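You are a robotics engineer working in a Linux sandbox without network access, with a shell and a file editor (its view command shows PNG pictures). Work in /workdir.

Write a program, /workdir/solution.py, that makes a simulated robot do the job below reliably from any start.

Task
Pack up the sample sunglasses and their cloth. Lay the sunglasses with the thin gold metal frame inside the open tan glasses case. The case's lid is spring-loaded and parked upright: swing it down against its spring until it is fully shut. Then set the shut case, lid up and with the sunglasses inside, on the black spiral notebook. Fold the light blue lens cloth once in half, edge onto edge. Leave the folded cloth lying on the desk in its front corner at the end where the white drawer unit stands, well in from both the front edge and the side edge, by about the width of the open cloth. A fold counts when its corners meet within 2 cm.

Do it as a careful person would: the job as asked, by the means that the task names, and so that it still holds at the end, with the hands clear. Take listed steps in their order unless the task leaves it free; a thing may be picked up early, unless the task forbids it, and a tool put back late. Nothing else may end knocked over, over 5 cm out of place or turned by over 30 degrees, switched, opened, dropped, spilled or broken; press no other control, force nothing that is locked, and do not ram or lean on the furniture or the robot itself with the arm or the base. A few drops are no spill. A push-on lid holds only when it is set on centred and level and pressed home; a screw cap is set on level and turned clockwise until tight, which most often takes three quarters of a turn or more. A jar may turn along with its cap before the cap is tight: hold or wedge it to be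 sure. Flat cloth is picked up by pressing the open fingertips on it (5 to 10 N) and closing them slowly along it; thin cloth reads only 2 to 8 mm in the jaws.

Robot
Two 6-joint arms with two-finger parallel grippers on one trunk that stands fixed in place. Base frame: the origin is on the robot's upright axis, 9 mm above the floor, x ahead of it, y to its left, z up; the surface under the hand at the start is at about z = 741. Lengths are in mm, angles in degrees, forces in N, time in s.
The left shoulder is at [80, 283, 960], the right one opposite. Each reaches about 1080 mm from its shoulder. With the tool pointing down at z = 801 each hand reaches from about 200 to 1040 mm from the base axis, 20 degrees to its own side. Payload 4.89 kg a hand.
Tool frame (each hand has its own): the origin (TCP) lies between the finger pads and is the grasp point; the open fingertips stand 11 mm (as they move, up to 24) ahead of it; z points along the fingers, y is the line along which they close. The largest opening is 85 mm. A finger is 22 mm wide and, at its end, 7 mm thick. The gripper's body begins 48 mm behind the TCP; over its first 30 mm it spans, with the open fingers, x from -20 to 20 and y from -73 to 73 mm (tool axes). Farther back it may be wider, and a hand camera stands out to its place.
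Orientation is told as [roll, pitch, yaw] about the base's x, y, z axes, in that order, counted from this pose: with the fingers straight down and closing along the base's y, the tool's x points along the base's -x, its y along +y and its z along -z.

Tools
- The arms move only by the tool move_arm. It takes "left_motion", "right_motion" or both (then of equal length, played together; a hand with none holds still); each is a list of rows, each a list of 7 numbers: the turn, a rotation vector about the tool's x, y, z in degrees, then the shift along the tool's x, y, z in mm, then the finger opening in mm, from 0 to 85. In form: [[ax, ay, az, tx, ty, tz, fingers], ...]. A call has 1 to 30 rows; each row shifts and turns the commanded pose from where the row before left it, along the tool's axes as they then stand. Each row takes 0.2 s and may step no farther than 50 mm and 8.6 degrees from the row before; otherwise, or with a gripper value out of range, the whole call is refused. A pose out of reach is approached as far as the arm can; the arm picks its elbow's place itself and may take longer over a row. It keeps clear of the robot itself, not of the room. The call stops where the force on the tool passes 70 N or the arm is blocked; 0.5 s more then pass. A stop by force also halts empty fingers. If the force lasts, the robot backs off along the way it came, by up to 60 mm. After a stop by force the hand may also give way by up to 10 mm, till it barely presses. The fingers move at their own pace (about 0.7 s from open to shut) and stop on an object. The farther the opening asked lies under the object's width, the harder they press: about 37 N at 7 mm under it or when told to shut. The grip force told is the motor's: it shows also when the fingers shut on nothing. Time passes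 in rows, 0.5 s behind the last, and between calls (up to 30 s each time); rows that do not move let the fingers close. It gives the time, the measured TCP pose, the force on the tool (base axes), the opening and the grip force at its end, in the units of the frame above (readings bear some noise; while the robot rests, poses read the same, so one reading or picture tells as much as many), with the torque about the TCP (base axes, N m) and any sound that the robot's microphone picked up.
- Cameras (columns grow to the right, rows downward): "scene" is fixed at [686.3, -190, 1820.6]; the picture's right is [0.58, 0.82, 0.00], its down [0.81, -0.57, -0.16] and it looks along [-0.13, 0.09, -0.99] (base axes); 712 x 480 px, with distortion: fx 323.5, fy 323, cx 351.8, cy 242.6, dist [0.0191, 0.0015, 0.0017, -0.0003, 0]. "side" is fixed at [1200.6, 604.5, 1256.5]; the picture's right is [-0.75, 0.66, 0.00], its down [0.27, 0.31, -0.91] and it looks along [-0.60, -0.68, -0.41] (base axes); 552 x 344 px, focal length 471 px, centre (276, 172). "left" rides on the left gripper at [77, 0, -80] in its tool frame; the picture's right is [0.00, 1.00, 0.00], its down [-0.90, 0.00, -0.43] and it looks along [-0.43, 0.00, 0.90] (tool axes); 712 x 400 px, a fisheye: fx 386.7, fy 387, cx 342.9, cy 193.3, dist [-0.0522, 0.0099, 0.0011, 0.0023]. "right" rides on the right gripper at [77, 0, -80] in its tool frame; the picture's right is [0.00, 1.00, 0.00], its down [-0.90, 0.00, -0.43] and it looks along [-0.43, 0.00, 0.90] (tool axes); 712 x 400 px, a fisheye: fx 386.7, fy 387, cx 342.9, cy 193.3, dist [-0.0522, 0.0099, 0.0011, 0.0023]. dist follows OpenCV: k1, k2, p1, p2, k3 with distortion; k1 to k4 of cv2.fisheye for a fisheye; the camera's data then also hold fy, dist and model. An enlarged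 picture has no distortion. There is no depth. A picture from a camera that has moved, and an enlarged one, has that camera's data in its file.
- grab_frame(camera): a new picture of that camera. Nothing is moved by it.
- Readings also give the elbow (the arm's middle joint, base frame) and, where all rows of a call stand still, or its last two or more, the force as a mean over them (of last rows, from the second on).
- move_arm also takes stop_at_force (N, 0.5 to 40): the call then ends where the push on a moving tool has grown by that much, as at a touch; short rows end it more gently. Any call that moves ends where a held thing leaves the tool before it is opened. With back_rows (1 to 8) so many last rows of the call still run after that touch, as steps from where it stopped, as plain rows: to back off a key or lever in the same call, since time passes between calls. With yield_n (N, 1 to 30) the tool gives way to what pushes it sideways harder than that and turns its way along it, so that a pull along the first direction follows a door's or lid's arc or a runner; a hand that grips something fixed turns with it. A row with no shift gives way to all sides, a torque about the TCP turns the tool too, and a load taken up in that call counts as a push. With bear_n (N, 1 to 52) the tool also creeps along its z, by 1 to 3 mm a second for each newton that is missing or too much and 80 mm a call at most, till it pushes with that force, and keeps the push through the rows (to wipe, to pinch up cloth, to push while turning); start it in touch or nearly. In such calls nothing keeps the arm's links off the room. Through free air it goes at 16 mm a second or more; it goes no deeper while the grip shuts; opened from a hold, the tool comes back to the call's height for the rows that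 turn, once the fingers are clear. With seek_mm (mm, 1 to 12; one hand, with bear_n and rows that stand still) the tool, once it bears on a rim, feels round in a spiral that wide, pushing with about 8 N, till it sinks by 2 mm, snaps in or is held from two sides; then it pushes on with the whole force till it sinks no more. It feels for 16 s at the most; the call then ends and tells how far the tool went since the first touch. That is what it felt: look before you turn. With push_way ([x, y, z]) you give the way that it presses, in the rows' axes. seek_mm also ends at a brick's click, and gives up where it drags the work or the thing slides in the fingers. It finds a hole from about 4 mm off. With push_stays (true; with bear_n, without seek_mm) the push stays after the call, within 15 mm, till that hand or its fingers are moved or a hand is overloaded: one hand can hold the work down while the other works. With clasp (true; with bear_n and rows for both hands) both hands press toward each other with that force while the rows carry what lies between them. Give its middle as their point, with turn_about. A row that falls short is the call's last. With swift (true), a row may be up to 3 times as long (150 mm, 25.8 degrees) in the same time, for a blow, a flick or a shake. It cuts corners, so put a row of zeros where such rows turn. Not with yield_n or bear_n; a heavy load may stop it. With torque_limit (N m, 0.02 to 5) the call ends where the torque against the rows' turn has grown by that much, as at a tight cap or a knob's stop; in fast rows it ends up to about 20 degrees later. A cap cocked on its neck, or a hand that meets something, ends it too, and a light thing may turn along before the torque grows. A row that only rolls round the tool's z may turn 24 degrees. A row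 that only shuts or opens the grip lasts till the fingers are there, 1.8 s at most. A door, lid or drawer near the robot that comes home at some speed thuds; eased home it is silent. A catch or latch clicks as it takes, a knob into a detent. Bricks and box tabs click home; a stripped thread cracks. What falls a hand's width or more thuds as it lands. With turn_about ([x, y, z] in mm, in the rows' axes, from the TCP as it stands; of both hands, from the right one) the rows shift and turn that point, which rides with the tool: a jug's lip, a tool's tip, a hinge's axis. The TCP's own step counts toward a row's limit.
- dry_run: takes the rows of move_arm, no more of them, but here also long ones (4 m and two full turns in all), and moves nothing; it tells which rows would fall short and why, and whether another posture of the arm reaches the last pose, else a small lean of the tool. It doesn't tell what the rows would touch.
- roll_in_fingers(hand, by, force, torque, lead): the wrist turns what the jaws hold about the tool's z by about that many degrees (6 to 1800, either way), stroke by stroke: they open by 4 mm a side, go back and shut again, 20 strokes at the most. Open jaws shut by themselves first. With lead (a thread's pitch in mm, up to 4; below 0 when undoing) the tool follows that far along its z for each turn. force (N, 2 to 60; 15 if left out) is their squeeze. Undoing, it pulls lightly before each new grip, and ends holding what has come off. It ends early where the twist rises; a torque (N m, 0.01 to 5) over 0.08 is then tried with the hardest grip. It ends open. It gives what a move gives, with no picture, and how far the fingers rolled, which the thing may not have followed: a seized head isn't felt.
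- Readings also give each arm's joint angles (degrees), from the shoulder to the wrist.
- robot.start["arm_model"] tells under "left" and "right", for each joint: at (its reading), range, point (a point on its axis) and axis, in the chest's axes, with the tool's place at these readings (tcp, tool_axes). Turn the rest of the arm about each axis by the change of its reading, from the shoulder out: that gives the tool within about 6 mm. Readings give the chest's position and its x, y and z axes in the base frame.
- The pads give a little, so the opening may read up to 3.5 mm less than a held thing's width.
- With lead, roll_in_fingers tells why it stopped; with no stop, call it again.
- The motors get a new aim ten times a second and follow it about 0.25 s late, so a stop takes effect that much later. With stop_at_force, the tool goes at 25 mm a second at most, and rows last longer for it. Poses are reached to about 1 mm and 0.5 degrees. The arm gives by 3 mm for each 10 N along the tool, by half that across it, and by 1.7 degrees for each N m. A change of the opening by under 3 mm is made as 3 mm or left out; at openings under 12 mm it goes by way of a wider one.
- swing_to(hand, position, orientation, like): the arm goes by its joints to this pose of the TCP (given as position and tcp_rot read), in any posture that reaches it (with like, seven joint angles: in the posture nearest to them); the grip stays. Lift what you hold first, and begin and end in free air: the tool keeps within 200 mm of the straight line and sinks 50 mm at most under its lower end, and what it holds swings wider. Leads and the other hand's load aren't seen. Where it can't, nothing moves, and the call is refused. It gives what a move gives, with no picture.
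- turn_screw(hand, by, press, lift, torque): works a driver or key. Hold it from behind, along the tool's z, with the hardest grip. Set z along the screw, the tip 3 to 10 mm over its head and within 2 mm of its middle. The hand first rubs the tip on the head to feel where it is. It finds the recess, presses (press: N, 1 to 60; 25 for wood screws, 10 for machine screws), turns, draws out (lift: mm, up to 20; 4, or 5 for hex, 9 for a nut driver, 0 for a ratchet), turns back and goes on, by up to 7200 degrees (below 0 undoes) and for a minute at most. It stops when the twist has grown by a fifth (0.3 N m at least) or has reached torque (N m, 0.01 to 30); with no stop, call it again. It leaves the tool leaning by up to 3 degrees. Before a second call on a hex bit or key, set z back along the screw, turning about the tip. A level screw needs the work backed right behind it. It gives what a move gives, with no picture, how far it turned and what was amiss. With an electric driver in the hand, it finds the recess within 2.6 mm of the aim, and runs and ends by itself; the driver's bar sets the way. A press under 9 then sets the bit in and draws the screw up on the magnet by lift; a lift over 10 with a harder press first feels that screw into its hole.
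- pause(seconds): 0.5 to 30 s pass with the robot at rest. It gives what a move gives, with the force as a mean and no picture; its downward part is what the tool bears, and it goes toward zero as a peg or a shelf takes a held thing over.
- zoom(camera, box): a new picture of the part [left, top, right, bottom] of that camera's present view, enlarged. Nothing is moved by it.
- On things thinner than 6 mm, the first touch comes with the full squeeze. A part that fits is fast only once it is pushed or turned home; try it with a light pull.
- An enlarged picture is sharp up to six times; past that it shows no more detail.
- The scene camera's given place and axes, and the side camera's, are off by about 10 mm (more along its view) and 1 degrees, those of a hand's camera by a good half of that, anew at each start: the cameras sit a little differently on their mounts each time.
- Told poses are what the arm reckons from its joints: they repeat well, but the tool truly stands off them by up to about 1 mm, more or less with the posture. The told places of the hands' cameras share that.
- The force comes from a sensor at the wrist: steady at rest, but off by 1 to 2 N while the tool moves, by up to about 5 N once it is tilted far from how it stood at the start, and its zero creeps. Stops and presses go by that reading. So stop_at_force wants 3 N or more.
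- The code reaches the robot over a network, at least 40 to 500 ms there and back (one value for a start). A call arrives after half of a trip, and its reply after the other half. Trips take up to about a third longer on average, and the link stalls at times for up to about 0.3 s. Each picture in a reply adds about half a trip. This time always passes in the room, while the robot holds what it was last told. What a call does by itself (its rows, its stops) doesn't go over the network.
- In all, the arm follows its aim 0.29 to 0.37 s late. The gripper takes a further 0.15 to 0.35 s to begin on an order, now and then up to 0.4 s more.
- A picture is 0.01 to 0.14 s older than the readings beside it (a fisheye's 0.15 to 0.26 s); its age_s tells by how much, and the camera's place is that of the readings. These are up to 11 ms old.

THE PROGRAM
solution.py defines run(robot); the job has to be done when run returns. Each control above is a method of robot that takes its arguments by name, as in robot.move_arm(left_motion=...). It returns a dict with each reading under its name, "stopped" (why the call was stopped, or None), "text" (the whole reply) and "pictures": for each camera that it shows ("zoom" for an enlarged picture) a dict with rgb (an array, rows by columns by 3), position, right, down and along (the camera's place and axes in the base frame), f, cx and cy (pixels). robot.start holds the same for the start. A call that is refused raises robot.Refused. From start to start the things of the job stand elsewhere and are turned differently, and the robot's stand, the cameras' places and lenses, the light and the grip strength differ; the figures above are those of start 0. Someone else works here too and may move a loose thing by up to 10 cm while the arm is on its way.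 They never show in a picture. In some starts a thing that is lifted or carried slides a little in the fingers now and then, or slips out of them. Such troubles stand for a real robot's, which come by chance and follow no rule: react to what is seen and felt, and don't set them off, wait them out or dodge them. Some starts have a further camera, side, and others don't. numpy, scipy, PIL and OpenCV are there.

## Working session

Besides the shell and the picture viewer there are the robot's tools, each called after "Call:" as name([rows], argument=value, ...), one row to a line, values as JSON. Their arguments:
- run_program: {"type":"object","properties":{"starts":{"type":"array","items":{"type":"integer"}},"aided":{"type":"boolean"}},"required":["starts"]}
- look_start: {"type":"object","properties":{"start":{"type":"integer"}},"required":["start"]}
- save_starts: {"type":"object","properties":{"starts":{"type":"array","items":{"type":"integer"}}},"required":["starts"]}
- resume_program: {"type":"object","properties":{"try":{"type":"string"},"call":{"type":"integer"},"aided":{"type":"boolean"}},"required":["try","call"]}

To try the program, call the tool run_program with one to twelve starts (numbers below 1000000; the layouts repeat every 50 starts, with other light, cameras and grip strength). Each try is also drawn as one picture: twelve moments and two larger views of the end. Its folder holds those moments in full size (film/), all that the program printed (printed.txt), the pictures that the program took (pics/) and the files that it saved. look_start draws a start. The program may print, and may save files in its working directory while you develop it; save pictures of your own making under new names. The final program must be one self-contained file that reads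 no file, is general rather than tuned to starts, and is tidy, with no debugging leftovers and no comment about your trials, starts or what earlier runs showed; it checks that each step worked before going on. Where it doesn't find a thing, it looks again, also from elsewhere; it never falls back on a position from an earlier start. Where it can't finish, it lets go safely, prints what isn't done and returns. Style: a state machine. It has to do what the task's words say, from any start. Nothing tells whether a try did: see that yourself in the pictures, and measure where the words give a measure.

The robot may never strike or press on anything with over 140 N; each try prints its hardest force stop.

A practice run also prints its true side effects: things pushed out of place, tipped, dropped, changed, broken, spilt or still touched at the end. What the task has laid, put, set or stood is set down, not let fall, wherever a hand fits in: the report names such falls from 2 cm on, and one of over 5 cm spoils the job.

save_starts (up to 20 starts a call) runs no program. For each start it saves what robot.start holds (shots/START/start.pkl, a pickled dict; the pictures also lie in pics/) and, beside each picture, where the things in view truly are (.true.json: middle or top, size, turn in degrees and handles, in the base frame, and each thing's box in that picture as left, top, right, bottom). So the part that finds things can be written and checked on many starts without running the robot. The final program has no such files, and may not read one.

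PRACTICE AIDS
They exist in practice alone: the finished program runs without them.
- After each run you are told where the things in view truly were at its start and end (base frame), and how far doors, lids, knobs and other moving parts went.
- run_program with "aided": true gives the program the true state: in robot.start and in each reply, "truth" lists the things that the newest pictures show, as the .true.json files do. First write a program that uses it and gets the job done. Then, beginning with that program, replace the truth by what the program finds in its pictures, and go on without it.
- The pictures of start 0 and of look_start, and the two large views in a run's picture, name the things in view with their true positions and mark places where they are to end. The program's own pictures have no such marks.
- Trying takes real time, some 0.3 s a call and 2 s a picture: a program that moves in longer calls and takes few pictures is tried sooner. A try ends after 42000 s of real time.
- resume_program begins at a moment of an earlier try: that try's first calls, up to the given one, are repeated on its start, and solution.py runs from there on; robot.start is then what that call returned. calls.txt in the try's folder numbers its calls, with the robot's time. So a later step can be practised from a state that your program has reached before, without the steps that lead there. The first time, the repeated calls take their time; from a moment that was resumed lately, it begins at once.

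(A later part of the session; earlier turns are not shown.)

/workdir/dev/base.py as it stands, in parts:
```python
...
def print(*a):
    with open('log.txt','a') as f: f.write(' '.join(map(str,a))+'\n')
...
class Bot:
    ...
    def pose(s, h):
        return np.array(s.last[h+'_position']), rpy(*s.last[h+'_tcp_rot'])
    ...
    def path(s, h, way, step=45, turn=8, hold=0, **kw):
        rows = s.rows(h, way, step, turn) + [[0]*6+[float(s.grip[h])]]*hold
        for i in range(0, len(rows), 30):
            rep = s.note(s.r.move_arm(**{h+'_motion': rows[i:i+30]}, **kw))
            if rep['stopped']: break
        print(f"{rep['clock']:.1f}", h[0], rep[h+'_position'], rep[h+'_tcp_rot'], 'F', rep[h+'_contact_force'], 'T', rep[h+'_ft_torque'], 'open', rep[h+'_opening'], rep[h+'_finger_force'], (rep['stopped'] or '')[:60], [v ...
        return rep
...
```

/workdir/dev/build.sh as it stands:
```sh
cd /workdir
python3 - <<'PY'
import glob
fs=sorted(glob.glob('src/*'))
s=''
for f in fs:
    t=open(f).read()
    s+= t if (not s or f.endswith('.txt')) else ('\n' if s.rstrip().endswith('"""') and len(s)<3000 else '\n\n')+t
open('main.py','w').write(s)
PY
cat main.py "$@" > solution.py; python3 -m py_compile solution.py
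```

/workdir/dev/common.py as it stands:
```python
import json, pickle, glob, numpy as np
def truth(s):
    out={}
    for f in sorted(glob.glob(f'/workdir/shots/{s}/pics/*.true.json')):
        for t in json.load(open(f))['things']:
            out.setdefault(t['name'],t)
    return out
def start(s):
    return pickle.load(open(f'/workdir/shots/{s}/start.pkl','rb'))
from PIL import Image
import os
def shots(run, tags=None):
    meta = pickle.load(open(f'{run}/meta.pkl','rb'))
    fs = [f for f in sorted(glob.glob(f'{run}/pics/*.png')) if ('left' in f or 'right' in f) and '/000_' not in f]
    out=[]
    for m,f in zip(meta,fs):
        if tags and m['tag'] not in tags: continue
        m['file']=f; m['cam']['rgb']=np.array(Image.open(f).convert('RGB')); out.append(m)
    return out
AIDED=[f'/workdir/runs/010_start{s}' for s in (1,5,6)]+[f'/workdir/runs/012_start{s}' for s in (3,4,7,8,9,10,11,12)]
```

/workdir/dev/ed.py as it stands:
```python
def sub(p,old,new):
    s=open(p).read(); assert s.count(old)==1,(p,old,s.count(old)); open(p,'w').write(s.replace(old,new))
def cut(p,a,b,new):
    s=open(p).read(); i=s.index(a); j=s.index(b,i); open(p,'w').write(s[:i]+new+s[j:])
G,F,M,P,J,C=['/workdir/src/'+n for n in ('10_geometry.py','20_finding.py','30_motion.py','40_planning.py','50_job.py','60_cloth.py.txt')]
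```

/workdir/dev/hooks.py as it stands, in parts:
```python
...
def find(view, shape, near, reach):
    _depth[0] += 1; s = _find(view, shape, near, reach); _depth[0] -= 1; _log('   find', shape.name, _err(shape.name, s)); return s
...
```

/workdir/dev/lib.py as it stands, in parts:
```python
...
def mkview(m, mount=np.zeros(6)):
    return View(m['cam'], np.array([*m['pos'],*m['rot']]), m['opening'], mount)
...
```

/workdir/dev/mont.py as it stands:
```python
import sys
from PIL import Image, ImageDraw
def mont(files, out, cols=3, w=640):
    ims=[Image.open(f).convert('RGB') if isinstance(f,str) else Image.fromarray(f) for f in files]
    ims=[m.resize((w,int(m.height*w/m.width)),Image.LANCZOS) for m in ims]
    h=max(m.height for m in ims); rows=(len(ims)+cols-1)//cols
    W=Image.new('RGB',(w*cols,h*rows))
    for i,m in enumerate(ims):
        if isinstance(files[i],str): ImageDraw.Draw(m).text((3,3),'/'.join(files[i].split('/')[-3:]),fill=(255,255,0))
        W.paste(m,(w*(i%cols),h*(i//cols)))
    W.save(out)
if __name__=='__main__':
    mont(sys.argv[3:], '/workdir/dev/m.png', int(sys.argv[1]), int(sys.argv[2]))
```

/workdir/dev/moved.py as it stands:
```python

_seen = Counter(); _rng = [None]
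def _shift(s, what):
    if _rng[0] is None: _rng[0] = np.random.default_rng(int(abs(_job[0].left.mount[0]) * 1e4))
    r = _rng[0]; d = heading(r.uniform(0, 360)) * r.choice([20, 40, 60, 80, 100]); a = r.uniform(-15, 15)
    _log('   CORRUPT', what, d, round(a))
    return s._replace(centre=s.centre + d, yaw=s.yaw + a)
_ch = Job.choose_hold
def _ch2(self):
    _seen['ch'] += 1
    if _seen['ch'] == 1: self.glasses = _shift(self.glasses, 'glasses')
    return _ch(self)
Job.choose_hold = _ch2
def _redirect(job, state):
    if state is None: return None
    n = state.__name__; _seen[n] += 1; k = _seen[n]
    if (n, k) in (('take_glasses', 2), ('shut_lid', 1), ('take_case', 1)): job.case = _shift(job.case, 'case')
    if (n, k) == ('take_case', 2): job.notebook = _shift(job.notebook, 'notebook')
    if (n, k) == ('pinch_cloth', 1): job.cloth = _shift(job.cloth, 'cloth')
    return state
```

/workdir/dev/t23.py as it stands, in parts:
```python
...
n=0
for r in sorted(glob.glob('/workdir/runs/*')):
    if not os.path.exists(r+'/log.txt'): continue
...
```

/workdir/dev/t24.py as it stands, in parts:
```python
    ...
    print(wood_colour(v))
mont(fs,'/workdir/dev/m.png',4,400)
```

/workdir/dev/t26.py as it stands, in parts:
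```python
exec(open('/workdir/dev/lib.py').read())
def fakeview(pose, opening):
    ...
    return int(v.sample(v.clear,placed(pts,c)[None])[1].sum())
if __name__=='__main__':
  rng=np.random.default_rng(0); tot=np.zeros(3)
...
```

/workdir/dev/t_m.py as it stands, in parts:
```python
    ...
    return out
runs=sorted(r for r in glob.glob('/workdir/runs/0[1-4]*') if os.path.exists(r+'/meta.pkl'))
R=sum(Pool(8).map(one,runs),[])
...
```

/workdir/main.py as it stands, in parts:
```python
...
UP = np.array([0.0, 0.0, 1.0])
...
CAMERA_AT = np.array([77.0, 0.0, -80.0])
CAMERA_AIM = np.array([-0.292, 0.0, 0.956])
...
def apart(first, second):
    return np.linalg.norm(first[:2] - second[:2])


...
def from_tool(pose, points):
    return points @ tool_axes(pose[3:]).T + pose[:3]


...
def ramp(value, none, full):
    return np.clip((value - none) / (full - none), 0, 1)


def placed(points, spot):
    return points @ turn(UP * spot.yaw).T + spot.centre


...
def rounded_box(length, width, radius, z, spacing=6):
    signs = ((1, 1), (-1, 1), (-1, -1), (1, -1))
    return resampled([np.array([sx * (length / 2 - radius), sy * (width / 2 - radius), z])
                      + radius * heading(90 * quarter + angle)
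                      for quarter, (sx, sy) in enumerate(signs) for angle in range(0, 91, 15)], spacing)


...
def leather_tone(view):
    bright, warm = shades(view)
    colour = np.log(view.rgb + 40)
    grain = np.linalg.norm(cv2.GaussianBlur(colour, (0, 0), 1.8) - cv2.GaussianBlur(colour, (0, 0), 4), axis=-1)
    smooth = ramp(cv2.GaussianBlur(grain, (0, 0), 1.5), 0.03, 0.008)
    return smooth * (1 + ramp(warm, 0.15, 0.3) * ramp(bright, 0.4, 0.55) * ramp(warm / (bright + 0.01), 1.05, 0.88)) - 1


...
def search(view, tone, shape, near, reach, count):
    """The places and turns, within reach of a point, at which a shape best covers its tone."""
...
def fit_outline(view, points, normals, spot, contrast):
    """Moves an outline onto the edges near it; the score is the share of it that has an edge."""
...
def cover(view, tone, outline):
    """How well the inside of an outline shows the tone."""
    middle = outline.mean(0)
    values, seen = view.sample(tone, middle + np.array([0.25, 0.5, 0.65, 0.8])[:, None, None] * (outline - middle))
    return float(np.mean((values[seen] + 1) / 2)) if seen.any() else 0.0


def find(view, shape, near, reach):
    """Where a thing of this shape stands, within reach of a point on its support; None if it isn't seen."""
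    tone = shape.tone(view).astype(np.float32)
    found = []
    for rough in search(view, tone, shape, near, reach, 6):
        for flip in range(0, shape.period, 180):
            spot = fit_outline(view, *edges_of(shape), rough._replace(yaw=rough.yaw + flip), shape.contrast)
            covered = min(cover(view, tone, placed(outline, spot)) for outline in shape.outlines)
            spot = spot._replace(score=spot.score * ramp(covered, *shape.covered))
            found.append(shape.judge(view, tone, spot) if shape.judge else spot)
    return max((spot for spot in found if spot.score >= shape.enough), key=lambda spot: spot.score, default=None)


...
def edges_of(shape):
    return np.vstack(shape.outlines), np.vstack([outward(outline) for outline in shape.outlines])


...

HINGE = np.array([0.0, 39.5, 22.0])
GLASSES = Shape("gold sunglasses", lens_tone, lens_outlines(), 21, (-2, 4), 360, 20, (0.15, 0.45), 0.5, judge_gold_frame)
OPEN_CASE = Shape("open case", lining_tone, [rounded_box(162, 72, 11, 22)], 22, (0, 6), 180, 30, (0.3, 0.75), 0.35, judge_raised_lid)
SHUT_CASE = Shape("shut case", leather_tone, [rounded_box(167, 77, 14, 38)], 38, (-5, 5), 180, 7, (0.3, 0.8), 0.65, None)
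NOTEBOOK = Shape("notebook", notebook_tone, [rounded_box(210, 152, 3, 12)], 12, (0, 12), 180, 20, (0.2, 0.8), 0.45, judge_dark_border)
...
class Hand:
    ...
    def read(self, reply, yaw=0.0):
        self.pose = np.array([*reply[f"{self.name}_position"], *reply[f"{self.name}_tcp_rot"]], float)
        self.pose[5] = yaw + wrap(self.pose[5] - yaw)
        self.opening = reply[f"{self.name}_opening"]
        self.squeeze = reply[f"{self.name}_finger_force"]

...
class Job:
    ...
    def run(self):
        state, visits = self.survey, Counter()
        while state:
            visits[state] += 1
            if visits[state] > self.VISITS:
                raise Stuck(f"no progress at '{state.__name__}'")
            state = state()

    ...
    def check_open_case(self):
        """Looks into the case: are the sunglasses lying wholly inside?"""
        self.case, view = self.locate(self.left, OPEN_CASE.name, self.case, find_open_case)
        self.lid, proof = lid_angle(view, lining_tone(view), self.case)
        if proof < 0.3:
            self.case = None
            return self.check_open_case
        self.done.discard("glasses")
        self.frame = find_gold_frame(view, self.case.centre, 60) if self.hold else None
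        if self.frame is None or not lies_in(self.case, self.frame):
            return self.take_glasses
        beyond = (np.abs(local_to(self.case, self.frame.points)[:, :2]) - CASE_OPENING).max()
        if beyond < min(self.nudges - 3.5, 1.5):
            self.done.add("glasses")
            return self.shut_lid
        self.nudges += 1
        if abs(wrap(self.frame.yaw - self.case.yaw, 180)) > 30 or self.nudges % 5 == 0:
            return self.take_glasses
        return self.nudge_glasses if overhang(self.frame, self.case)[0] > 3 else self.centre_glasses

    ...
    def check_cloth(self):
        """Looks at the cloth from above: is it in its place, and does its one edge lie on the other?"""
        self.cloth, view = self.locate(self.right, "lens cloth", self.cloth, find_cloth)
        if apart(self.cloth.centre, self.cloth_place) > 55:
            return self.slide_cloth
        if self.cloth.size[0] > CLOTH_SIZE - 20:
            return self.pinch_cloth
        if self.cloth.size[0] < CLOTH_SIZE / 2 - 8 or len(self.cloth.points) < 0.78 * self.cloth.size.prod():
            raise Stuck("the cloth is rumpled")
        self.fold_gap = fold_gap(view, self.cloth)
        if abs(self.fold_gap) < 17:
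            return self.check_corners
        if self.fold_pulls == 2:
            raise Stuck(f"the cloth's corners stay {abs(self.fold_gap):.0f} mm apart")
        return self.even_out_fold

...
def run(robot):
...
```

```bash
cd /workdir && awk '/STATE check_shut_case/{f=1} /STATE set_case/{if(f)exit} f' runs/058_start917/log.txt | grep -v " [lr] \[" | cut -c1-120; cat > dev/t28.py <<'E'
exec(open('/workdir/dev/lib.py').read())
ms=shots('/workdir/runs/058_start917')
m=ms[18]; v=mkview(m,m['mount']); near=np.array([502,305,m['desk']])
tone=leather_tone(v).astype(np.float32)
for r in (0,6.5,13):
    for rough in search(v,tone,SHUT_CASE,near+UP*r,224,6)[:3]:
        s=fit_outline(v,*edges_of(SHUT_CASE),rough,7); print(r,rough.centre,rough.yaw,s,cover(v,tone,placed(SHUT_CASE.outlines[0],s)))
Image.fromarray(np.hstack([v.rgb,np.dstack([(tone+1)*127]*3)]).astype(np.uint8)).save('/workdir/dev/m.png')
E
python3 dev/t28.py | cut -c1-200
```

```text
STATE check_shut_case desk 742.1 100 
   pic 17
   find shut case [501.5 285.5 755.1] 28.6 score 0.76 
   find notebook [454.8  68.2 742.1] 30.2 score 0.84 
   pic 18
   find shut case None
   find shut case [512.1 302.8 748.6] 27.9 score 0.84 
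   find shut case [513.8 303.2 755.1] 26.3 score 0.73 
STATE take_case desk 742.1 100 
   pic 19
   find shut case [502.9 298.7 748.6] 27.9 score 0.94 
   pic 20
   find shut case None
STATE check_shut_case desk 742.1 100 
   pic 21
   find shut case [501.3 285.8 755.1] 28.5 score 0.77 
   find notebook [454.8  68.5 742.1] 30.2 score 0.81 
   pic 22
   find shut case [506.5 299.7 742.1] 28.5 score 0.70 
   find shut case [504.8 299.  748.6] 28.2 score 0.70 
   find shut case [502.7 298.5 755.1] 28.2 score 0.77 
STATE take_case desk 742.1 100 
   pic 23
   find shut case [506.8 300.6 742.1] 28.1 score 0.93 
   pic 24
   find shut case [513.  304.3 742.1] 28.0 score 0.81 
0 [508.   302.   742.15] 30 Spot(centre=array([507.1 , 299.6 , 742.15]), yaw=np.float64(28.13266453259706), score=np.float64(0.6493506493506493)) 0.8846967816352844
0 [535.   359.   742.15] 102 Spot(centre=array([541.81, 360.28, 742.15]), yaw=np.float64(95.83324856686477), score=np.float64(0.5974025974025974)) 0.5533069968223572
0 [460.   320.   742.15] 108 Spot(centre=array([458.7 , 327.09, 742.15]), yaw=np.float64(104.81107016568603), score=np.float64(0.5)) 0.4940098226070404
6.5 [505.   299.   748.65] 24 Spot(centre=array([504.9 , 298.94, 748.65]), yaw=np.float64(27.969025501232068), score=np.float64(0.7532467532467533)) 0.851290225982666
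6.5 [532.   356.   748.65] 102 Spot(centre=array([540.02, 356.39, 748.65]), yaw=np.float64(101.42219322204039), score=np.float64(0.5454545454545454)) 0.5602688193321228
6.5 [460.   326.   748.65] 108 Spot(centre=array([461.15, 325.3 , 748.65]), yaw=np.float64(106.26714682649913), score=np.float64(0.49333333333333335)) 0.5229966044425964
13 [502.   299.   755.15] 24 Spot(centre=array([503.45, 298.59, 755.15]), yaw=np.float64(26.82770510794458), score=np.float64(0.7532467532467533)) 0.8147196769714355
13 [460.   329.   755.15] 108 Spot(centre=array([460.27, 331.13, 755.15]), yaw=np.float64(102.9873451091504), score=np.float64(0.6266666666666667)) 0.47651365399360657
13 [532.   353.   755.15] 102 Spot(centre=array([541.37, 362.8 , 755.15]), yaw=np.float64(95.41452266054682), score=np.float64(0.6103896103896104)) 0.5300905704498291
```

View /workdir/dev/m.png

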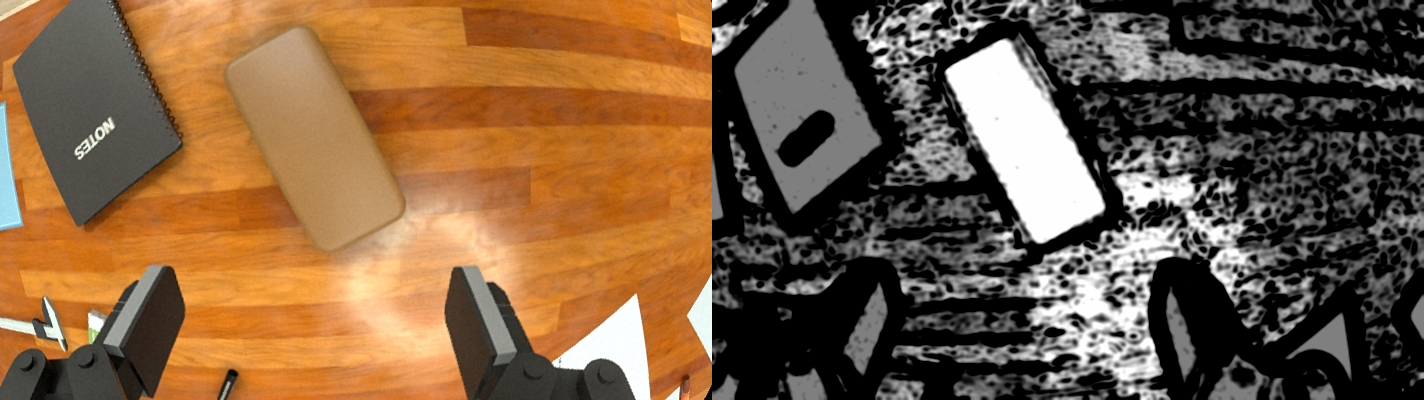

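```bash
cd /workdir && cat > dev/t29.py <<'E'
exec(open('/workdir/dev/lib.py').read())
from multiprocessing import Pool
cv2.setNumThreads(1)
def one(run):
    try: ms=shots(run,['check_shut_case','take_case'])
    except Exception: return []
    tags=[m['tag'] for m in ms]
    if 'take_case' not in tags: return []
    k=tags.index('take_case')
    if k<1 or k+1>=len(ms) or tags[k+1]!='take_case': return []
    true=from_tool(np.array([*ms[k+1]['pos'],*ms[k+1]['rot']]),UP*55); out=[]
    for j in (k-1,k,k+1):
        m=ms[j]; v=mkview(m,m['mount']); near=np.array([*true[:2],m['desk']]); tone=leather_tone(v).astype(np.float32)
        for rough in search(v,tone,SHUT_CASE,near,224 if j<k else 30,6):
            s=fit_outline(v,*edges_of(SHUT_CASE),rough,7); c=cover(v,tone,placed(SHUT_CASE.outlines[0],s))
            out.append((run.split('/')[-1],j-k,apart(s.centre,true),s.score,c))
    return out
if __name__=='__main__':
    runs=[r for r in sorted(glob.glob('/workdir/runs/*')) if r.split('/')[-1]>='020' and os.path.exists(r+'/meta.pkl')]
    R=sum(Pool(4).map(one,runs),[]); pickle.dump(R,open('/workdir/dev/t29.pkl','wb'))
    for j in (-1,0,1):
        best={}
        for r in R:
            if r[1]==j and r[2]<12 and r[3]>best.get(r[0],[0,0,0,0])[3]: best[r[0]]=r
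        T=np.array([r[3:] for r in best.values()]); Fa=np.array([r[3:] for r in R if r[1]==j and r[2]>40]).reshape(-1,2)
        print(j,len(T),len({r[0] for r in R}),'true score',np.sort(T[:,0])[:8],'cover',np.sort(T[:,1])[:8],np.median(T,0))
        if len(Fa): print('  false',len(Fa),Fa[np.argsort(-Fa[:,0]*ramp(Fa[:,1],.3,.8))[:8]].T)
E
time python3 dev/t29.py
```

```text
-1 101 101 true score [0.68 0.7  0.71 0.73 0.73 0.74 0.75 0.77] cover [0.85 0.85 0.86 0.86 0.86 0.86 0.86 0.86] [0.86 0.88]
  false 493 [[0.69 0.68 0.62 0.61 0.69 0.62 0.68 0.57]
 [0.8  0.76 0.81 0.8  0.74 0.78 0.72 0.79]]
0 101 101 true score [0.75 0.78 0.78 0.78 0.81 0.82 0.82 0.82] cover [0.93 0.94 0.94 0.94 0.94 0.94 0.94 0.94] [0.91 0.96]
  false 49 [[0.71 0.61 0.63 0.61 0.53 0.6  0.6  0.53]
 [0.7  0.71 0.69 0.69 0.73 0.68 0.68 0.72]]
1 101 101 true score [0.78 0.8  0.81 0.82 0.82 0.84 0.84 0.84] cover [0.91 0.93 0.94 0.95 0.96 0.96 0.96 0.97] [0.94 1.  ]
  false 31 [[0.67 0.58 0.58 0.52 0.56 0.57 0.56 0.5 ]
 [0.75 0.81 0.79 0.79 0.75 0.74 0.75 0.79]]
real	0m22.323s
user	0m38.725s
sys	0m2.877s
```

```bash
cd /workdir && sed -e "s/c=cover(v,tone,placed(SHUT_CASE.outlines\[0\],s))/c=cover(v,tone,placed(rounded_box(167,57,10,38),s))/" -e "s/Fa\[np.argsort(-Fa\[:,0\]\*ramp(Fa\[:,1\],.3,.8))/Fa[np.argsort(-Fa[:,1])/" dev/t29.py > dev/t30.py && python3 dev/t30.py; python3 - <<'E'
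import pickle
R=pickle.load(open('/workdir/dev/t29.pkl','rb'))
print([(r[0],r[1],round(r[2]),round(float(r[3]),2),round(r[4],2)) for r in sorted([r for r in R if r[2]>12],key=lambda r:-r[4])[:8]])
E
```

```text
-1 101 101 true score [0.68 0.7  0.71 0.73 0.73 0.74 0.75 0.77] cover [0.99 0.99 0.99 0.99 0.99 0.99 0.99 0.99] [0.86 1.  ]
  false 493 [[0.52 0.62 0.69 0.61 0.57 0.52 0.69 0.51]
 [0.89 0.89 0.88 0.88 0.87 0.87 0.87 0.86]]
0 101 101 true score [0.75 0.78 0.78 0.78 0.81 0.82 0.82 0.82] cover [0.99 1.   1.   1.   1.   1.   1.   1.  ] [0.91 1.  ]
  false 49 [[0.42 0.46 0.36 0.47 0.43 0.47 0.47 0.47]
 [0.77 0.76 0.76 0.75 0.75 0.75 0.74 0.73]]
1 101 101 true score [0.78 0.8  0.81 0.82 0.82 0.84 0.84 0.84] cover [0.92 0.95 0.97 0.97 0.97 0.98 0.98 0.98] [0.94 1.  ]
  false 31 [[0.44 0.5  0.41 0.45 0.48 0.58 0.46 0.52]
 [0.84 0.81 0.8  0.8  0.8  0.79 0.79 0.79]]
[('039_start120', 1, 15, 0.68, 0.99), ('024_start32', 0, 24, 0.58, 0.97), ('037_start3024', 1, 20, 0.6, 0.97), ('039_start7000', 0, 15, 0.69, 0.97), ('054_start7000', 0, 17, 0.62, 0.97), ('039_start100', 0, 16, 0.71, 0.97), ('039_start103', 0, 17, 0.7, 0.96), ('037_start9036', 0, 18, 0.69, 0.96)]
```

```bash
cd /workdir && python3 - <<'E'
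exec(open('dev/ed.py').read())
sub(F,'''HINGE = np.array([0.0, 39.5, 22.0])
''','''def judge_smooth_top(view, tone, spot):
    """Marks a shut case's outline down where the grain of wood shows in its middle."""
    middle = placed(rounded_box(167, 57, 10, SHUT_CASE.level), spot)
    return spot._replace(score=spot.score * ramp(cover(view, tone, middle), 0.75, 0.97))


HINGE = np.array([0.0, 39.5, 22.0])
''')
sub(F,"(0.3, 0.8), 0.65, None)","(0.3, 0.8), 0.52, judge_smooth_top)")
sub(F,"            found.append(shape.judge(view, tone, spot) if shape.judge else spot)","            found.append(shape.judge(view, tone, spot))")
E
bash dev/build.sh dev/hooks.py; cat > dev/t31.py <<'E'
exec(open('/workdir/dev/lib.py').read())
from multiprocessing import Pool
cv2.setNumThreads(1)
S=SHUT_CASE._replace(enough=0.01)
def one(run):
    try: ms=shots(run)
    except Exception: return []
    tags=[m['tag'] for m in ms]; out=[]
    def sc(i,kind,r=0,reach=224):
        m=ms[i]; v=mkview(m,m['mount']); pose=v.pose
        near=from_tool(pose,CAMERA_AT+320*CAMERA_AIM) if reach>100 else from_tool(pose,UP*(pose[2]-m['desk']-24))
        s=find(v,S,np.array([*near[:2],m['desk']+r]),reach); out.append((kind,round(float(s.score),2) if s else 0,run.split('/')[-1],i))
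    if 'take_glasses' in tags: sc(tags.index('take_glasses'),'none'); sc(tags.index('take_glasses')-1,'none',13)
    if 'take_case' in tags and tags.count('take_case')==2:
        k=tags.index('take_case'); sc(k-1,'desk'); sc(k,'near',0,30); sc(k+1,'close',0,30)
    if tags[-1]=='check_shut_case' and 'check_corners' in tags: sc(len(tags)-1,'book',13)
    return out
if __name__=='__main__':
    runs=[r for r in sorted(glob.glob('/workdir/runs/*')) if r.split('/')[-1]>='020' and os.path.exists(r+'/meta.pkl')]
    R=sum(Pool(4).map(one,runs),[])
    for k in ('none','desk','near','close','book'):
        L=sorted([r[1:] for r in R if r[0]==k],reverse=k=='none'); print(k,len(L),L[:5])
E
python3 dev/t31.py
```

```text
none 282 [(0.51, '040_start214', 8), (0.46, '050_start614', 8), (0.44, '041_start316', 8), (0.42, '051_start624', 8), (0.41, '051_start616', 8)]
desk 82 [(0.65, '051_start630', 15), (0.66, '024_start30', 16), (0.66, '024_start37', 14), (0.74, '020_start21', 15), (0.74, '051_start623', 15)]
near 82 [(0.67, '050_start615', 16), (0.75, '020_start24', 16), (0.76, '054_start603', 16), (0.78, '037_start1015', 16), (0.78, '058_start906', 20)]
close 82 [(0.75, '024_start33', 18), (0.78, '054_start7000', 19), (0.79, '051_start621', 19), (0.8, '051_start617', 17), (0.8, '054_start639', 17)]
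book 92 [(0.87, '051_start628', 27), (0.87, '054_start637', 29), (0.87, '058_start917', 35), (0.88, '020_start21', 28), (0.88, '020_start23', 28)]
```

```bash
cd /workdir && sed -i 's/0.52, judge_smooth_top/0.55, judge_smooth_top/' src/20_finding.py && bash dev/build.sh dev/hooks.py dev/moved.py
```

```text
(no output)
```

Call:
run_program(starts=[725,917,722,728,733,738])

```text
start 725: the program ran to its end; ended at 333 s after 175 calls; force stops 0; side effects: none; picture: runs/059_start725/film.png
truly, at the start (base frame, mm): gold sunglasses middle [492.0, 150.0, 775.0], turned -179.0 degrees; tan case top [357.0, 286.0, 761.0], turned -162.0 degrees; tan case lid middle [376.0, 228.0, 817.0], turned to 100.0 degrees (shut 0.0, open 100.0); tan glasses case middle [357.0, 286.0, 770.0], turned -162.0 degrees; notebook middle [398.0, 28.0, 765.0], turned -93.0 degrees; lens cloth middle [463.0, -158.0, 759.0], its own corners [[385.0, -86.0, 759.0], [392.0, -236.0, 759.0], [541.0, -229.0, 759.0], [534.0, -79.0, 759.0]], 100% lying open; desk right corner top [463.0, -163.0, 759.0], turned -91.0 degrees; caliper slide middle [661.0, -99.0, 762.0], slid to 0.0 (shut 0.0, open 150.0); caliper middle [657.0, -166.0, 761.0], turned -91.0 degrees; eraser middle [667.0, 8.0, 765.0], turned -21.0 degrees; gold sunglasses inner arm middle [505.0, 139.0, 766.0], turned to -0.0 degrees (shut 0.0, open 86.0); gold sunglasses outer arm middle [480.0, 136.0, 761.0], turned to 1.2 degrees (shut 0.0, open 86.0); black felt pen cap middle [726.0, 154.0, 765.0], turned -122.0 degrees
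truly, at the end (base frame, mm): gold sunglasses middle [400.0, 18.0, 791.0], turned 179.0 degrees; tan case top [398.0, 22.0, 774.0], turned 177.0 degrees; tan case lid middle [398.0, 22.0, 809.0], turned to -0.0 degrees (shut 0.0, open 100.0); tan glasses case middle [398.0, 22.0, 783.0], turned 177.0 degrees; notebook middle [398.0, 28.0, 765.0], turned -93.0 degrees; lens cloth middle [457.0, -159.0, 761.0], its own corners [[488.0, -84.0, 760.0], [499.0, -227.0, 760.0], [499.0, -231.0, 759.0], [487.0, -81.0, 759.0]], 52% lying open; desk right corner top [463.0, -163.0, 759.0], turned -91.0 degrees; caliper middle [657.0, -166.0, 761.0], turned -91.0 degrees
truly, parts that move: tan case lid turns from 0 (shut) to 100 (open) degrees: 100 at the start, -0 to 100 on the way, -0 at the end; caliper slide slides from 0 (shut) to 150 (open) mm: 0 at the start, 0 to 0 on the way, 0 at the end; gold sunglasses inner arm turns from 0 (shut) to 86 (open) degrees: -0 at the start, -0 to 0.1 on the way, -0 at the end; gold sunglasses outer arm turns from 0 (shut) to 86 (open) degrees: 1.2 at the start, 1.2 to 2 on the way, 1.2 at the end; ruler roller turns from 0 (shut) to 360 (open) degrees: 0.1 at the start, 0.1 to 0.1 on the way, 0.1 at the end

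start 917: the program ran to its end; ended at 289 s after 167 calls; force stops 0; side effects: none; picture: runs/059_start917/film.png
truly, at the start (base frame, mm): gold sunglasses middle [395.0, 520.0, 757.0], turned 172.0 degrees; tan case top [501.0, 310.0, 743.0], turned -154.0 degrees; tan case lid middle [527.0, 255.0, 799.0], turned to 100.0 degrees (shut 0.0, open 100.0); tan glasses case middle [501.0, 310.0, 752.0], turned -154.0 degrees; notebook middle [453.0, 71.0, 747.0], turned -60.0 degrees; lens cloth middle [522.0, -136.0, 741.0], its own corners [[437.0, -72.0, 741.0], [458.0, -221.0, 741.0], [607.0, -199.0, 741.0], [585.0, -51.0, 741.0]], 100% lying open; desk right corner top [522.0, -141.0, 741.0], turned -86.0 degrees; gold sunglasses inner arm middle [406.0, 507.0, 748.0], turned to -0.0 degrees (shut 0.0, open 86.0); eraser middle [709.0, 48.0, 747.0], turned -16.0 degrees; gold sunglasses outer arm middle [381.0, 508.0, 743.0], turned to 1.2 degrees (shut 0.0, open 86.0); caliper slide middle [713.0, -58.0, 744.0], slid to 0.0 (shut 0.0, open 150.0); caliper middle [716.0, -126.0, 743.0], turned -86.0 degrees; black felt pen cap middle [754.0, 200.0, 747.0], turned -116.0 degrees
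truly, at the end (base frame, mm): gold sunglasses middle [458.0, 57.0, 772.0], turned -149.0 degrees; tan case top [453.0, 62.0, 756.0], turned -151.0 degrees; tan case lid middle [453.0, 62.0, 791.0], turned to -0.0 degrees (shut 0.0, open 100.0); tan glasses case middle [453.0, 62.0, 765.0], turned -151.0 degrees; notebook middle [453.0, 71.0, 747.0], turned -60.0 degrees; lens cloth middle [515.0, -137.0, 743.0], its own corners [[540.0, -61.0, 741.0], [562.0, -202.0, 741.0], [562.0, -206.0, 741.0], [539.0, -58.0, 741.0]], 53% lying open; desk right corner top [522.0, -141.0, 741.0], turned -86.0 degrees; gold sunglasses inner arm middle [475.0, 53.0, 764.0], turned to -0.0 degrees (shut 0.0, open 86.0)
truly, parts that move: tan case lid turns from 0 (shut) to 100 (open) degrees: 100 at the start, -0 to 100 on the way, -0 at the end; gold sunglasses inner arm turns from 0 (shut) to 86 (open) degrees: -0 at the start, -0 to 0.1 on the way, -0 at the end; gold sunglasses outer arm turns from 0 (shut) to 86 (open) degrees: 1.2 at the start, 1.2 to 1.5 on the way, 1.2 at the end; caliper slide slides from 0 (shut) to 150 (open) mm: 0 at the start, 0 to 0 on the way, 0 at the end; ruler roller turns from 0 (shut) to 360 (open) degrees: 0.1 at the start, 0.1 to 0.1 on the way, 0.1 at the end

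start 722: the program ran to its end; ended at 275 s after 163 calls; force stops 0; side effects: none; picture: runs/059_start722/film.png
truly, at the start (base frame, mm): gold sunglasses middle [376.0, 379.0, 762.0], turned -95.0 degrees; tan case top [514.0, 268.0, 748.0], turned -136.0 degrees; tan case lid middle [556.0, 224.0, 804.0], turned to 100.0 degrees (shut 0.0, open 100.0); tan glasses case middle [514.0, 268.0, 757.0], turned -136.0 degrees; notebook middle [461.0, 69.0, 752.0], turned -103.0 degrees; lens cloth middle [457.0, -162.0, 746.0], its own corners [[378.0, -91.0, 746.0], [386.0, -241.0, 746.0], [536.0, -232.0, 746.0], [528.0, -83.0, 746.0]], 100% lying open; desk right corner top [457.0, -167.0, 746.0], turned -91.0 degrees; caliper slide middle [655.0, -101.0, 749.0], slid to 0.0 (shut 0.0, open 150.0); eraser middle [660.0, 5.0, 752.0], turned -21.0 degrees; caliper middle [651.0, -169.0, 748.0], turned -91.0 degrees; gold sunglasses inner arm middle [389.0, 391.0, 753.0], turned to -0.0 degrees (shut 0.0, open 86.0); gold sunglasses outer arm middle [389.0, 366.0, 748.0], turned to 1.2 degrees (shut 0.0, open 86.0); black felt pen cap middle [717.0, 153.0, 752.0], turned -121.0 degrees; ruler roller middle [839.0, 255.0, 755.0], turned to 0.1 degrees (shut 0.0, open 360.0); rolling ruler middle [857.0, 265.0, 756.0], turned -61.0 degrees
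truly, at the end (base frame, mm): gold sunglasses middle [460.0, 64.0, 777.0], turned 169.0 degrees; tan case top [457.0, 66.0, 761.0], turned 166.0 degrees; tan case lid middle [457.0, 66.0, 796.0], turned to -0.0 degrees (shut 0.0, open 100.0); tan glasses case middle [457.0, 66.0, 770.0], turned 166.0 degrees; notebook middle [461.0, 69.0, 752.0], turned -103.0 degrees; lens cloth middle [454.0, -162.0, 748.0], its own corners [[485.0, -88.0, 746.0], [495.0, -231.0, 746.0], [496.0, -234.0, 746.0], [485.0, -85.0, 746.0]], 53% lying open; desk right corner top [457.0, -167.0, 746.0], turned -91.0 degrees; caliper middle [651.0, -169.0, 748.0], turned -91.0 degrees
truly, parts that move: tan case lid turns from 0 (shut) to 100 (open) degrees: 100 at the start, -0 to 100 on the way, -0 at the end; caliper slide slides from 0 (shut) to 150 (open) mm: 0 at the start, 0 to 0 on the way, 0 at the end; gold sunglasses inner arm turns from 0 (shut) to 86 (open) degrees: -0 at the start, -0 to 0.1 on the way, -0 at the end; gold sunglasses outer arm turns from 0 (shut) to 86 (open) degrees: 1.2 at the start, 1 to 1.5 on the way, 1.2 at the end; ruler roller turns from 0 (shut) to 360 (open) degrees: 0.1 at the start, 0.1 to 0.1 on the way, 0.1 at the end

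start 728: the program ran to its end; ended at 316 s after 178 calls; force stops 0; side effects: none; picture: runs/059_start728/film.png
truly, at the start (base frame, mm): gold sunglasses middle [289.0, 281.0, 768.0], turned 130.0 degrees; tan case top [502.0, 211.0, 754.0], turned -111.0 degrees; tan case lid middle [559.0, 190.0, 810.0], turned to 100.0 degrees (shut 0.0, open 100.0); tan glasses case middle [502.0, 211.0, 762.0], turned -111.0 degrees; notebook middle [337.0, -31.0, 758.0], turned -89.0 degrees; lens cloth middle [450.0, -227.0, 752.0], its own corners [[368.0, -160.0, 752.0], [384.0, -309.0, 752.0], [533.0, -294.0, 752.0], [517.0, -144.0, 752.0]], 100% lying open; desk right corner top [451.0, -232.0, 752.0], turned -88.0 degrees; caliper slide middle [645.0, -156.0, 755.0], slid to 0.0 (shut 0.0, open 150.0); caliper middle [644.0, -224.0, 754.0], turned -88.0 degrees; eraser middle [644.0, -50.0, 758.0], turned -18.0 degrees; black felt pen cap middle [695.0, 100.0, 758.0], turned -118.0 degrees; ruler roller middle [810.0, 209.0, 761.0], turned to 0.1 degrees (shut 0.0, open 360.0); rolling ruler middle [828.0, 219.0, 762.0], turned -59.0 degrees; gold sunglasses inner arm middle [288.0, 264.0, 759.0], turned to -0.0 degrees (shut 0.0, open 86.0); gold sunglasses outer arm middle [270.0, 282.0, 754.0], turned to 1.2 degrees (shut 0.0, open 86.0); black felt pen middle [827.0, 451.0, 757.0], turned -46.0 degrees
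truly, at the end (base frame, mm): gold sunglasses middle [338.0, -45.0, 783.0], turned -173.0 degrees; tan case top [337.0, -38.0, 767.0], turned -179.0 degrees; tan case lid middle [337.0, -38.0, 802.0], turned to -0.0 degrees (shut 0.0, open 100.0); tan glasses case middle [337.0, -38.0, 775.0], turned -179.0 degrees; notebook middle [337.0, -31.0, 758.0], turned -89.0 degrees; lens cloth middle [445.0, -228.0, 753.0], its own corners [[472.0, -152.0, 752.0], [490.0, -294.0, 752.0], [490.0, -298.0, 752.0], [472.0, -149.0, 752.0]], 52% lying open; desk right corner top [451.0, -232.0, 752.0], turned -88.0 degrees; caliper middle [644.0, -224.0, 754.0], turned -88.0 degrees; caliper slide middle [645.0, -156.0, 755.0], slid to 0.0 (shut 0.0, open 150.0)
truly, parts that move: tan case lid turns from 0 (shut) to 100 (open) degrees: 100 at the start, -0 to 100 on the way, -0 at the end; caliper slide slides from 0 (shut) to 150 (open) mm: 0 at the start, 0 to 0 on the way, 0 at the end; ruler roller turns from 0 (shut) to 360 (open) degrees: 0.1 at the start, 0.1 to 0.1 on the way, 0.1 at the end; gold sunglasses inner arm turns from 0 (shut) to 86 (open) degrees: -0 at the start, -0 to -0 on the way, -0 at the end; gold sunglasses outer arm turns from 0 (shut) to 86 (open) degrees: 1.2 at the start, 1.1 to 1.6 on the way, 1.3 at the end

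start 733: the program ran to its end; ended at 318 s after 186 calls; force stops 0; side effects: none; picture: runs/059_start733/film.png
truly, at the start (base frame, mm): gold sunglasses middle [307.0, 159.0, 775.0], turned -80.0 degrees; tan case top [437.0, 350.0, 761.0], turned -103.0 degrees; tan case lid middle [497.0, 335.0, 817.0], turned to 100.0 degrees (shut 0.0, open 100.0); tan glasses case middle [437.0, 350.0, 770.0], turned -103.0 degrees; notebook middle [447.0, 19.0, 765.0], turned 5.0 degrees; lens cloth middle [493.0, -177.0, 759.0], its own corners [[407.0, -115.0, 759.0], [430.0, -263.0, 759.0], [579.0, -240.0, 759.0], [556.0, -92.0, 759.0]], 100% lying open; desk right corner top [493.0, -182.0, 759.0], turned -85.0 degrees; caliper slide middle [684.0, -98.0, 762.0], slid to 0.0 (shut 0.0, open 150.0); eraser middle [678.0, 8.0, 765.0], turned -15.0 degrees; caliper middle [687.0, -165.0, 761.0], turned -85.0 degrees; black felt pen cap middle [721.0, 161.0, 766.0], turned -115.0 degrees; ruler roller middle [832.0, 274.0, 768.0], turned to 0.1 degrees (shut 0.0, open 360.0); rolling ruler middle [849.0, 286.0, 769.0], turned -56.0 degrees; black felt pen middle [837.0, 517.0, 764.0], turned -44.0 degrees; sports frame study sheet middle [899.0, 333.0, 759.0], its own corners [[748.0, 423.0, 760.0], [773.0, 209.0, 759.0], [1051.0, 242.0, 759.0], [1025.0, 456.0, 759.0]], 100% lying open; tortoiseshell sunglasses middle [1033.0, -3.0, 779.0], turned -79.0 degrees
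truly, at the end (base frame, mm): gold sunglasses middle [450.0, 19.0, 791.0], turned 98.0 degrees; tan case top [450.0, 19.0, 774.0], turned -85.0 degrees; tan case lid middle [450.0, 19.0, 809.0], turned to -0.0 degrees (shut 0.0, open 100.0); tan glasses case middle [450.0, 19.0, 783.0], turned -85.0 degrees; notebook middle [447.0, 19.0, 765.0], turned 5.0 degrees; lens cloth middle [487.0, -179.0, 761.0], its own corners [[511.0, -102.0, 760.0], [535.0, -242.0, 762.0], [536.0, -247.0, 759.0], [510.0, -99.0, 759.0]], 52% lying open; desk right corner top [493.0, -182.0, 759.0], turned -85.0 degrees; caliper middle [687.0, -165.0, 761.0], turned -85.0 degrees
truly, parts that move: tan case lid turns from 0 (shut) to 100 (open) degrees: 100 at the start, -0 to 100 on the way, -0 at the end; caliper slide slides from 0 (shut) to 150 (open) mm: 0 at the start, 0 to 0 on the way, 0 at the end; ruler roller turns from 0 (shut) to 360 (open) degrees: 0.1 at the start, 0.1 to 0.1 on the way, 0.1 at the end; gold sunglasses outer arm turns from 0 (shut) to 86 (open) degrees: 1.2 at the start, 1.2 to 1.6 on the way, 1.3 at the end; gold sunglasses inner arm turns from 0 (shut) to 86 (open) degrees: -0 at the start, -0 to -0 on the way, -0 at the end

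start 738: the program ran to its end; ended at 334 s after 171 calls; force stops 0; side effects: none; picture: runs/059_start738/film.png
truly, at the start (base frame, mm): gold sunglasses middle [355.0, 219.0, 769.0], turned -105.0 degrees; tan case top [516.0, 254.0, 756.0], turned -130.0 degrees; tan case lid middle [563.0, 214.0, 811.0], turned to 100.0 degrees (shut 0.0, open 100.0); tan glasses case middle [516.0, 254.0, 764.0], turned -130.0 degrees; notebook middle [439.0, -16.0, 760.0], turned -62.0 degrees; lens cloth middle [477.0, -242.0, 753.0], its own corners [[399.0, -170.0, 753.0], [405.0, -320.0, 753.0], [555.0, -315.0, 754.0], [549.0, -165.0, 753.0]], 100% lying open; desk right corner top [477.0, -247.0, 753.0], turned -92.0 degrees; caliper slide middle [676.0, -185.0, 756.0], slid to 0.0 (shut 0.0, open 150.0); caliper middle [671.0, -253.0, 756.0], turned -92.0 degrees; eraser middle [683.0, -79.0, 759.0], turned -22.0 degrees; sunglasses sketch middle [889.0, 511.0, 753.0], its own corners [[717.0, 548.0, 753.0], [809.0, 353.0, 753.0], [1062.0, 474.0, 753.0], [969.0, 669.0, 754.0]], 100% lying open; black felt pen middle [899.0, 408.0, 759.0], turned -50.0 degrees; black felt pen cap middle [743.0, 67.0, 760.0], turned -122.0 degrees
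truly, at the end (base frame, mm): gold sunglasses middle [441.0, -27.0, 785.0], turned -150.0 degrees; tan case top [437.0, -23.0, 769.0], turned -152.0 degrees; tan case lid middle [437.0, -23.0, 803.0], turned to -0.0 degrees (shut 0.0, open 100.0); tan glasses case middle [437.0, -23.0, 777.0], turned -152.0 degrees; notebook middle [439.0, -16.0, 760.0], turned -62.0 degrees; lens cloth middle [471.0, -244.0, 755.0], its own corners [[503.0, -170.0, 754.0], [512.0, -312.0, 754.0], [512.0, -316.0, 753.0], [503.0, -167.0, 753.0]], 53% lying open; desk right corner top [477.0, -247.0, 753.0], turned -92.0 degrees; caliper middle [671.0, -253.0, 756.0], turned -92.0 degrees; caliper slide middle [676.0, -185.0, 756.0], slid to 0.0 (shut 0.0, open 150.0)
truly, parts that move: tan case lid turns from 0 (shut) to 100 (open) degrees: 100 at the start, -0 to 100 on the way, -0 at the end; caliper slide slides from 0 (shut) to 150 (open) mm: 0 at the start, 0 to 0 on the way, 0 at the end; gold sunglasses inner arm turns from 0 (shut) to 86 (open) degrees: -0 at the start, -0 to 0.2 on the way, -0 at the end; gold sunglasses outer arm turns from 0 (shut) to 86 (open) degrees: 1.2 at the start, 1.1 to 1.7 on the way, 1.3 at the end; ruler roller turns from 0 (shut) to 360 (open) degrees: 0.1 at the start, 0.1 to 0.1 on the way, 0.1 at the end
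```

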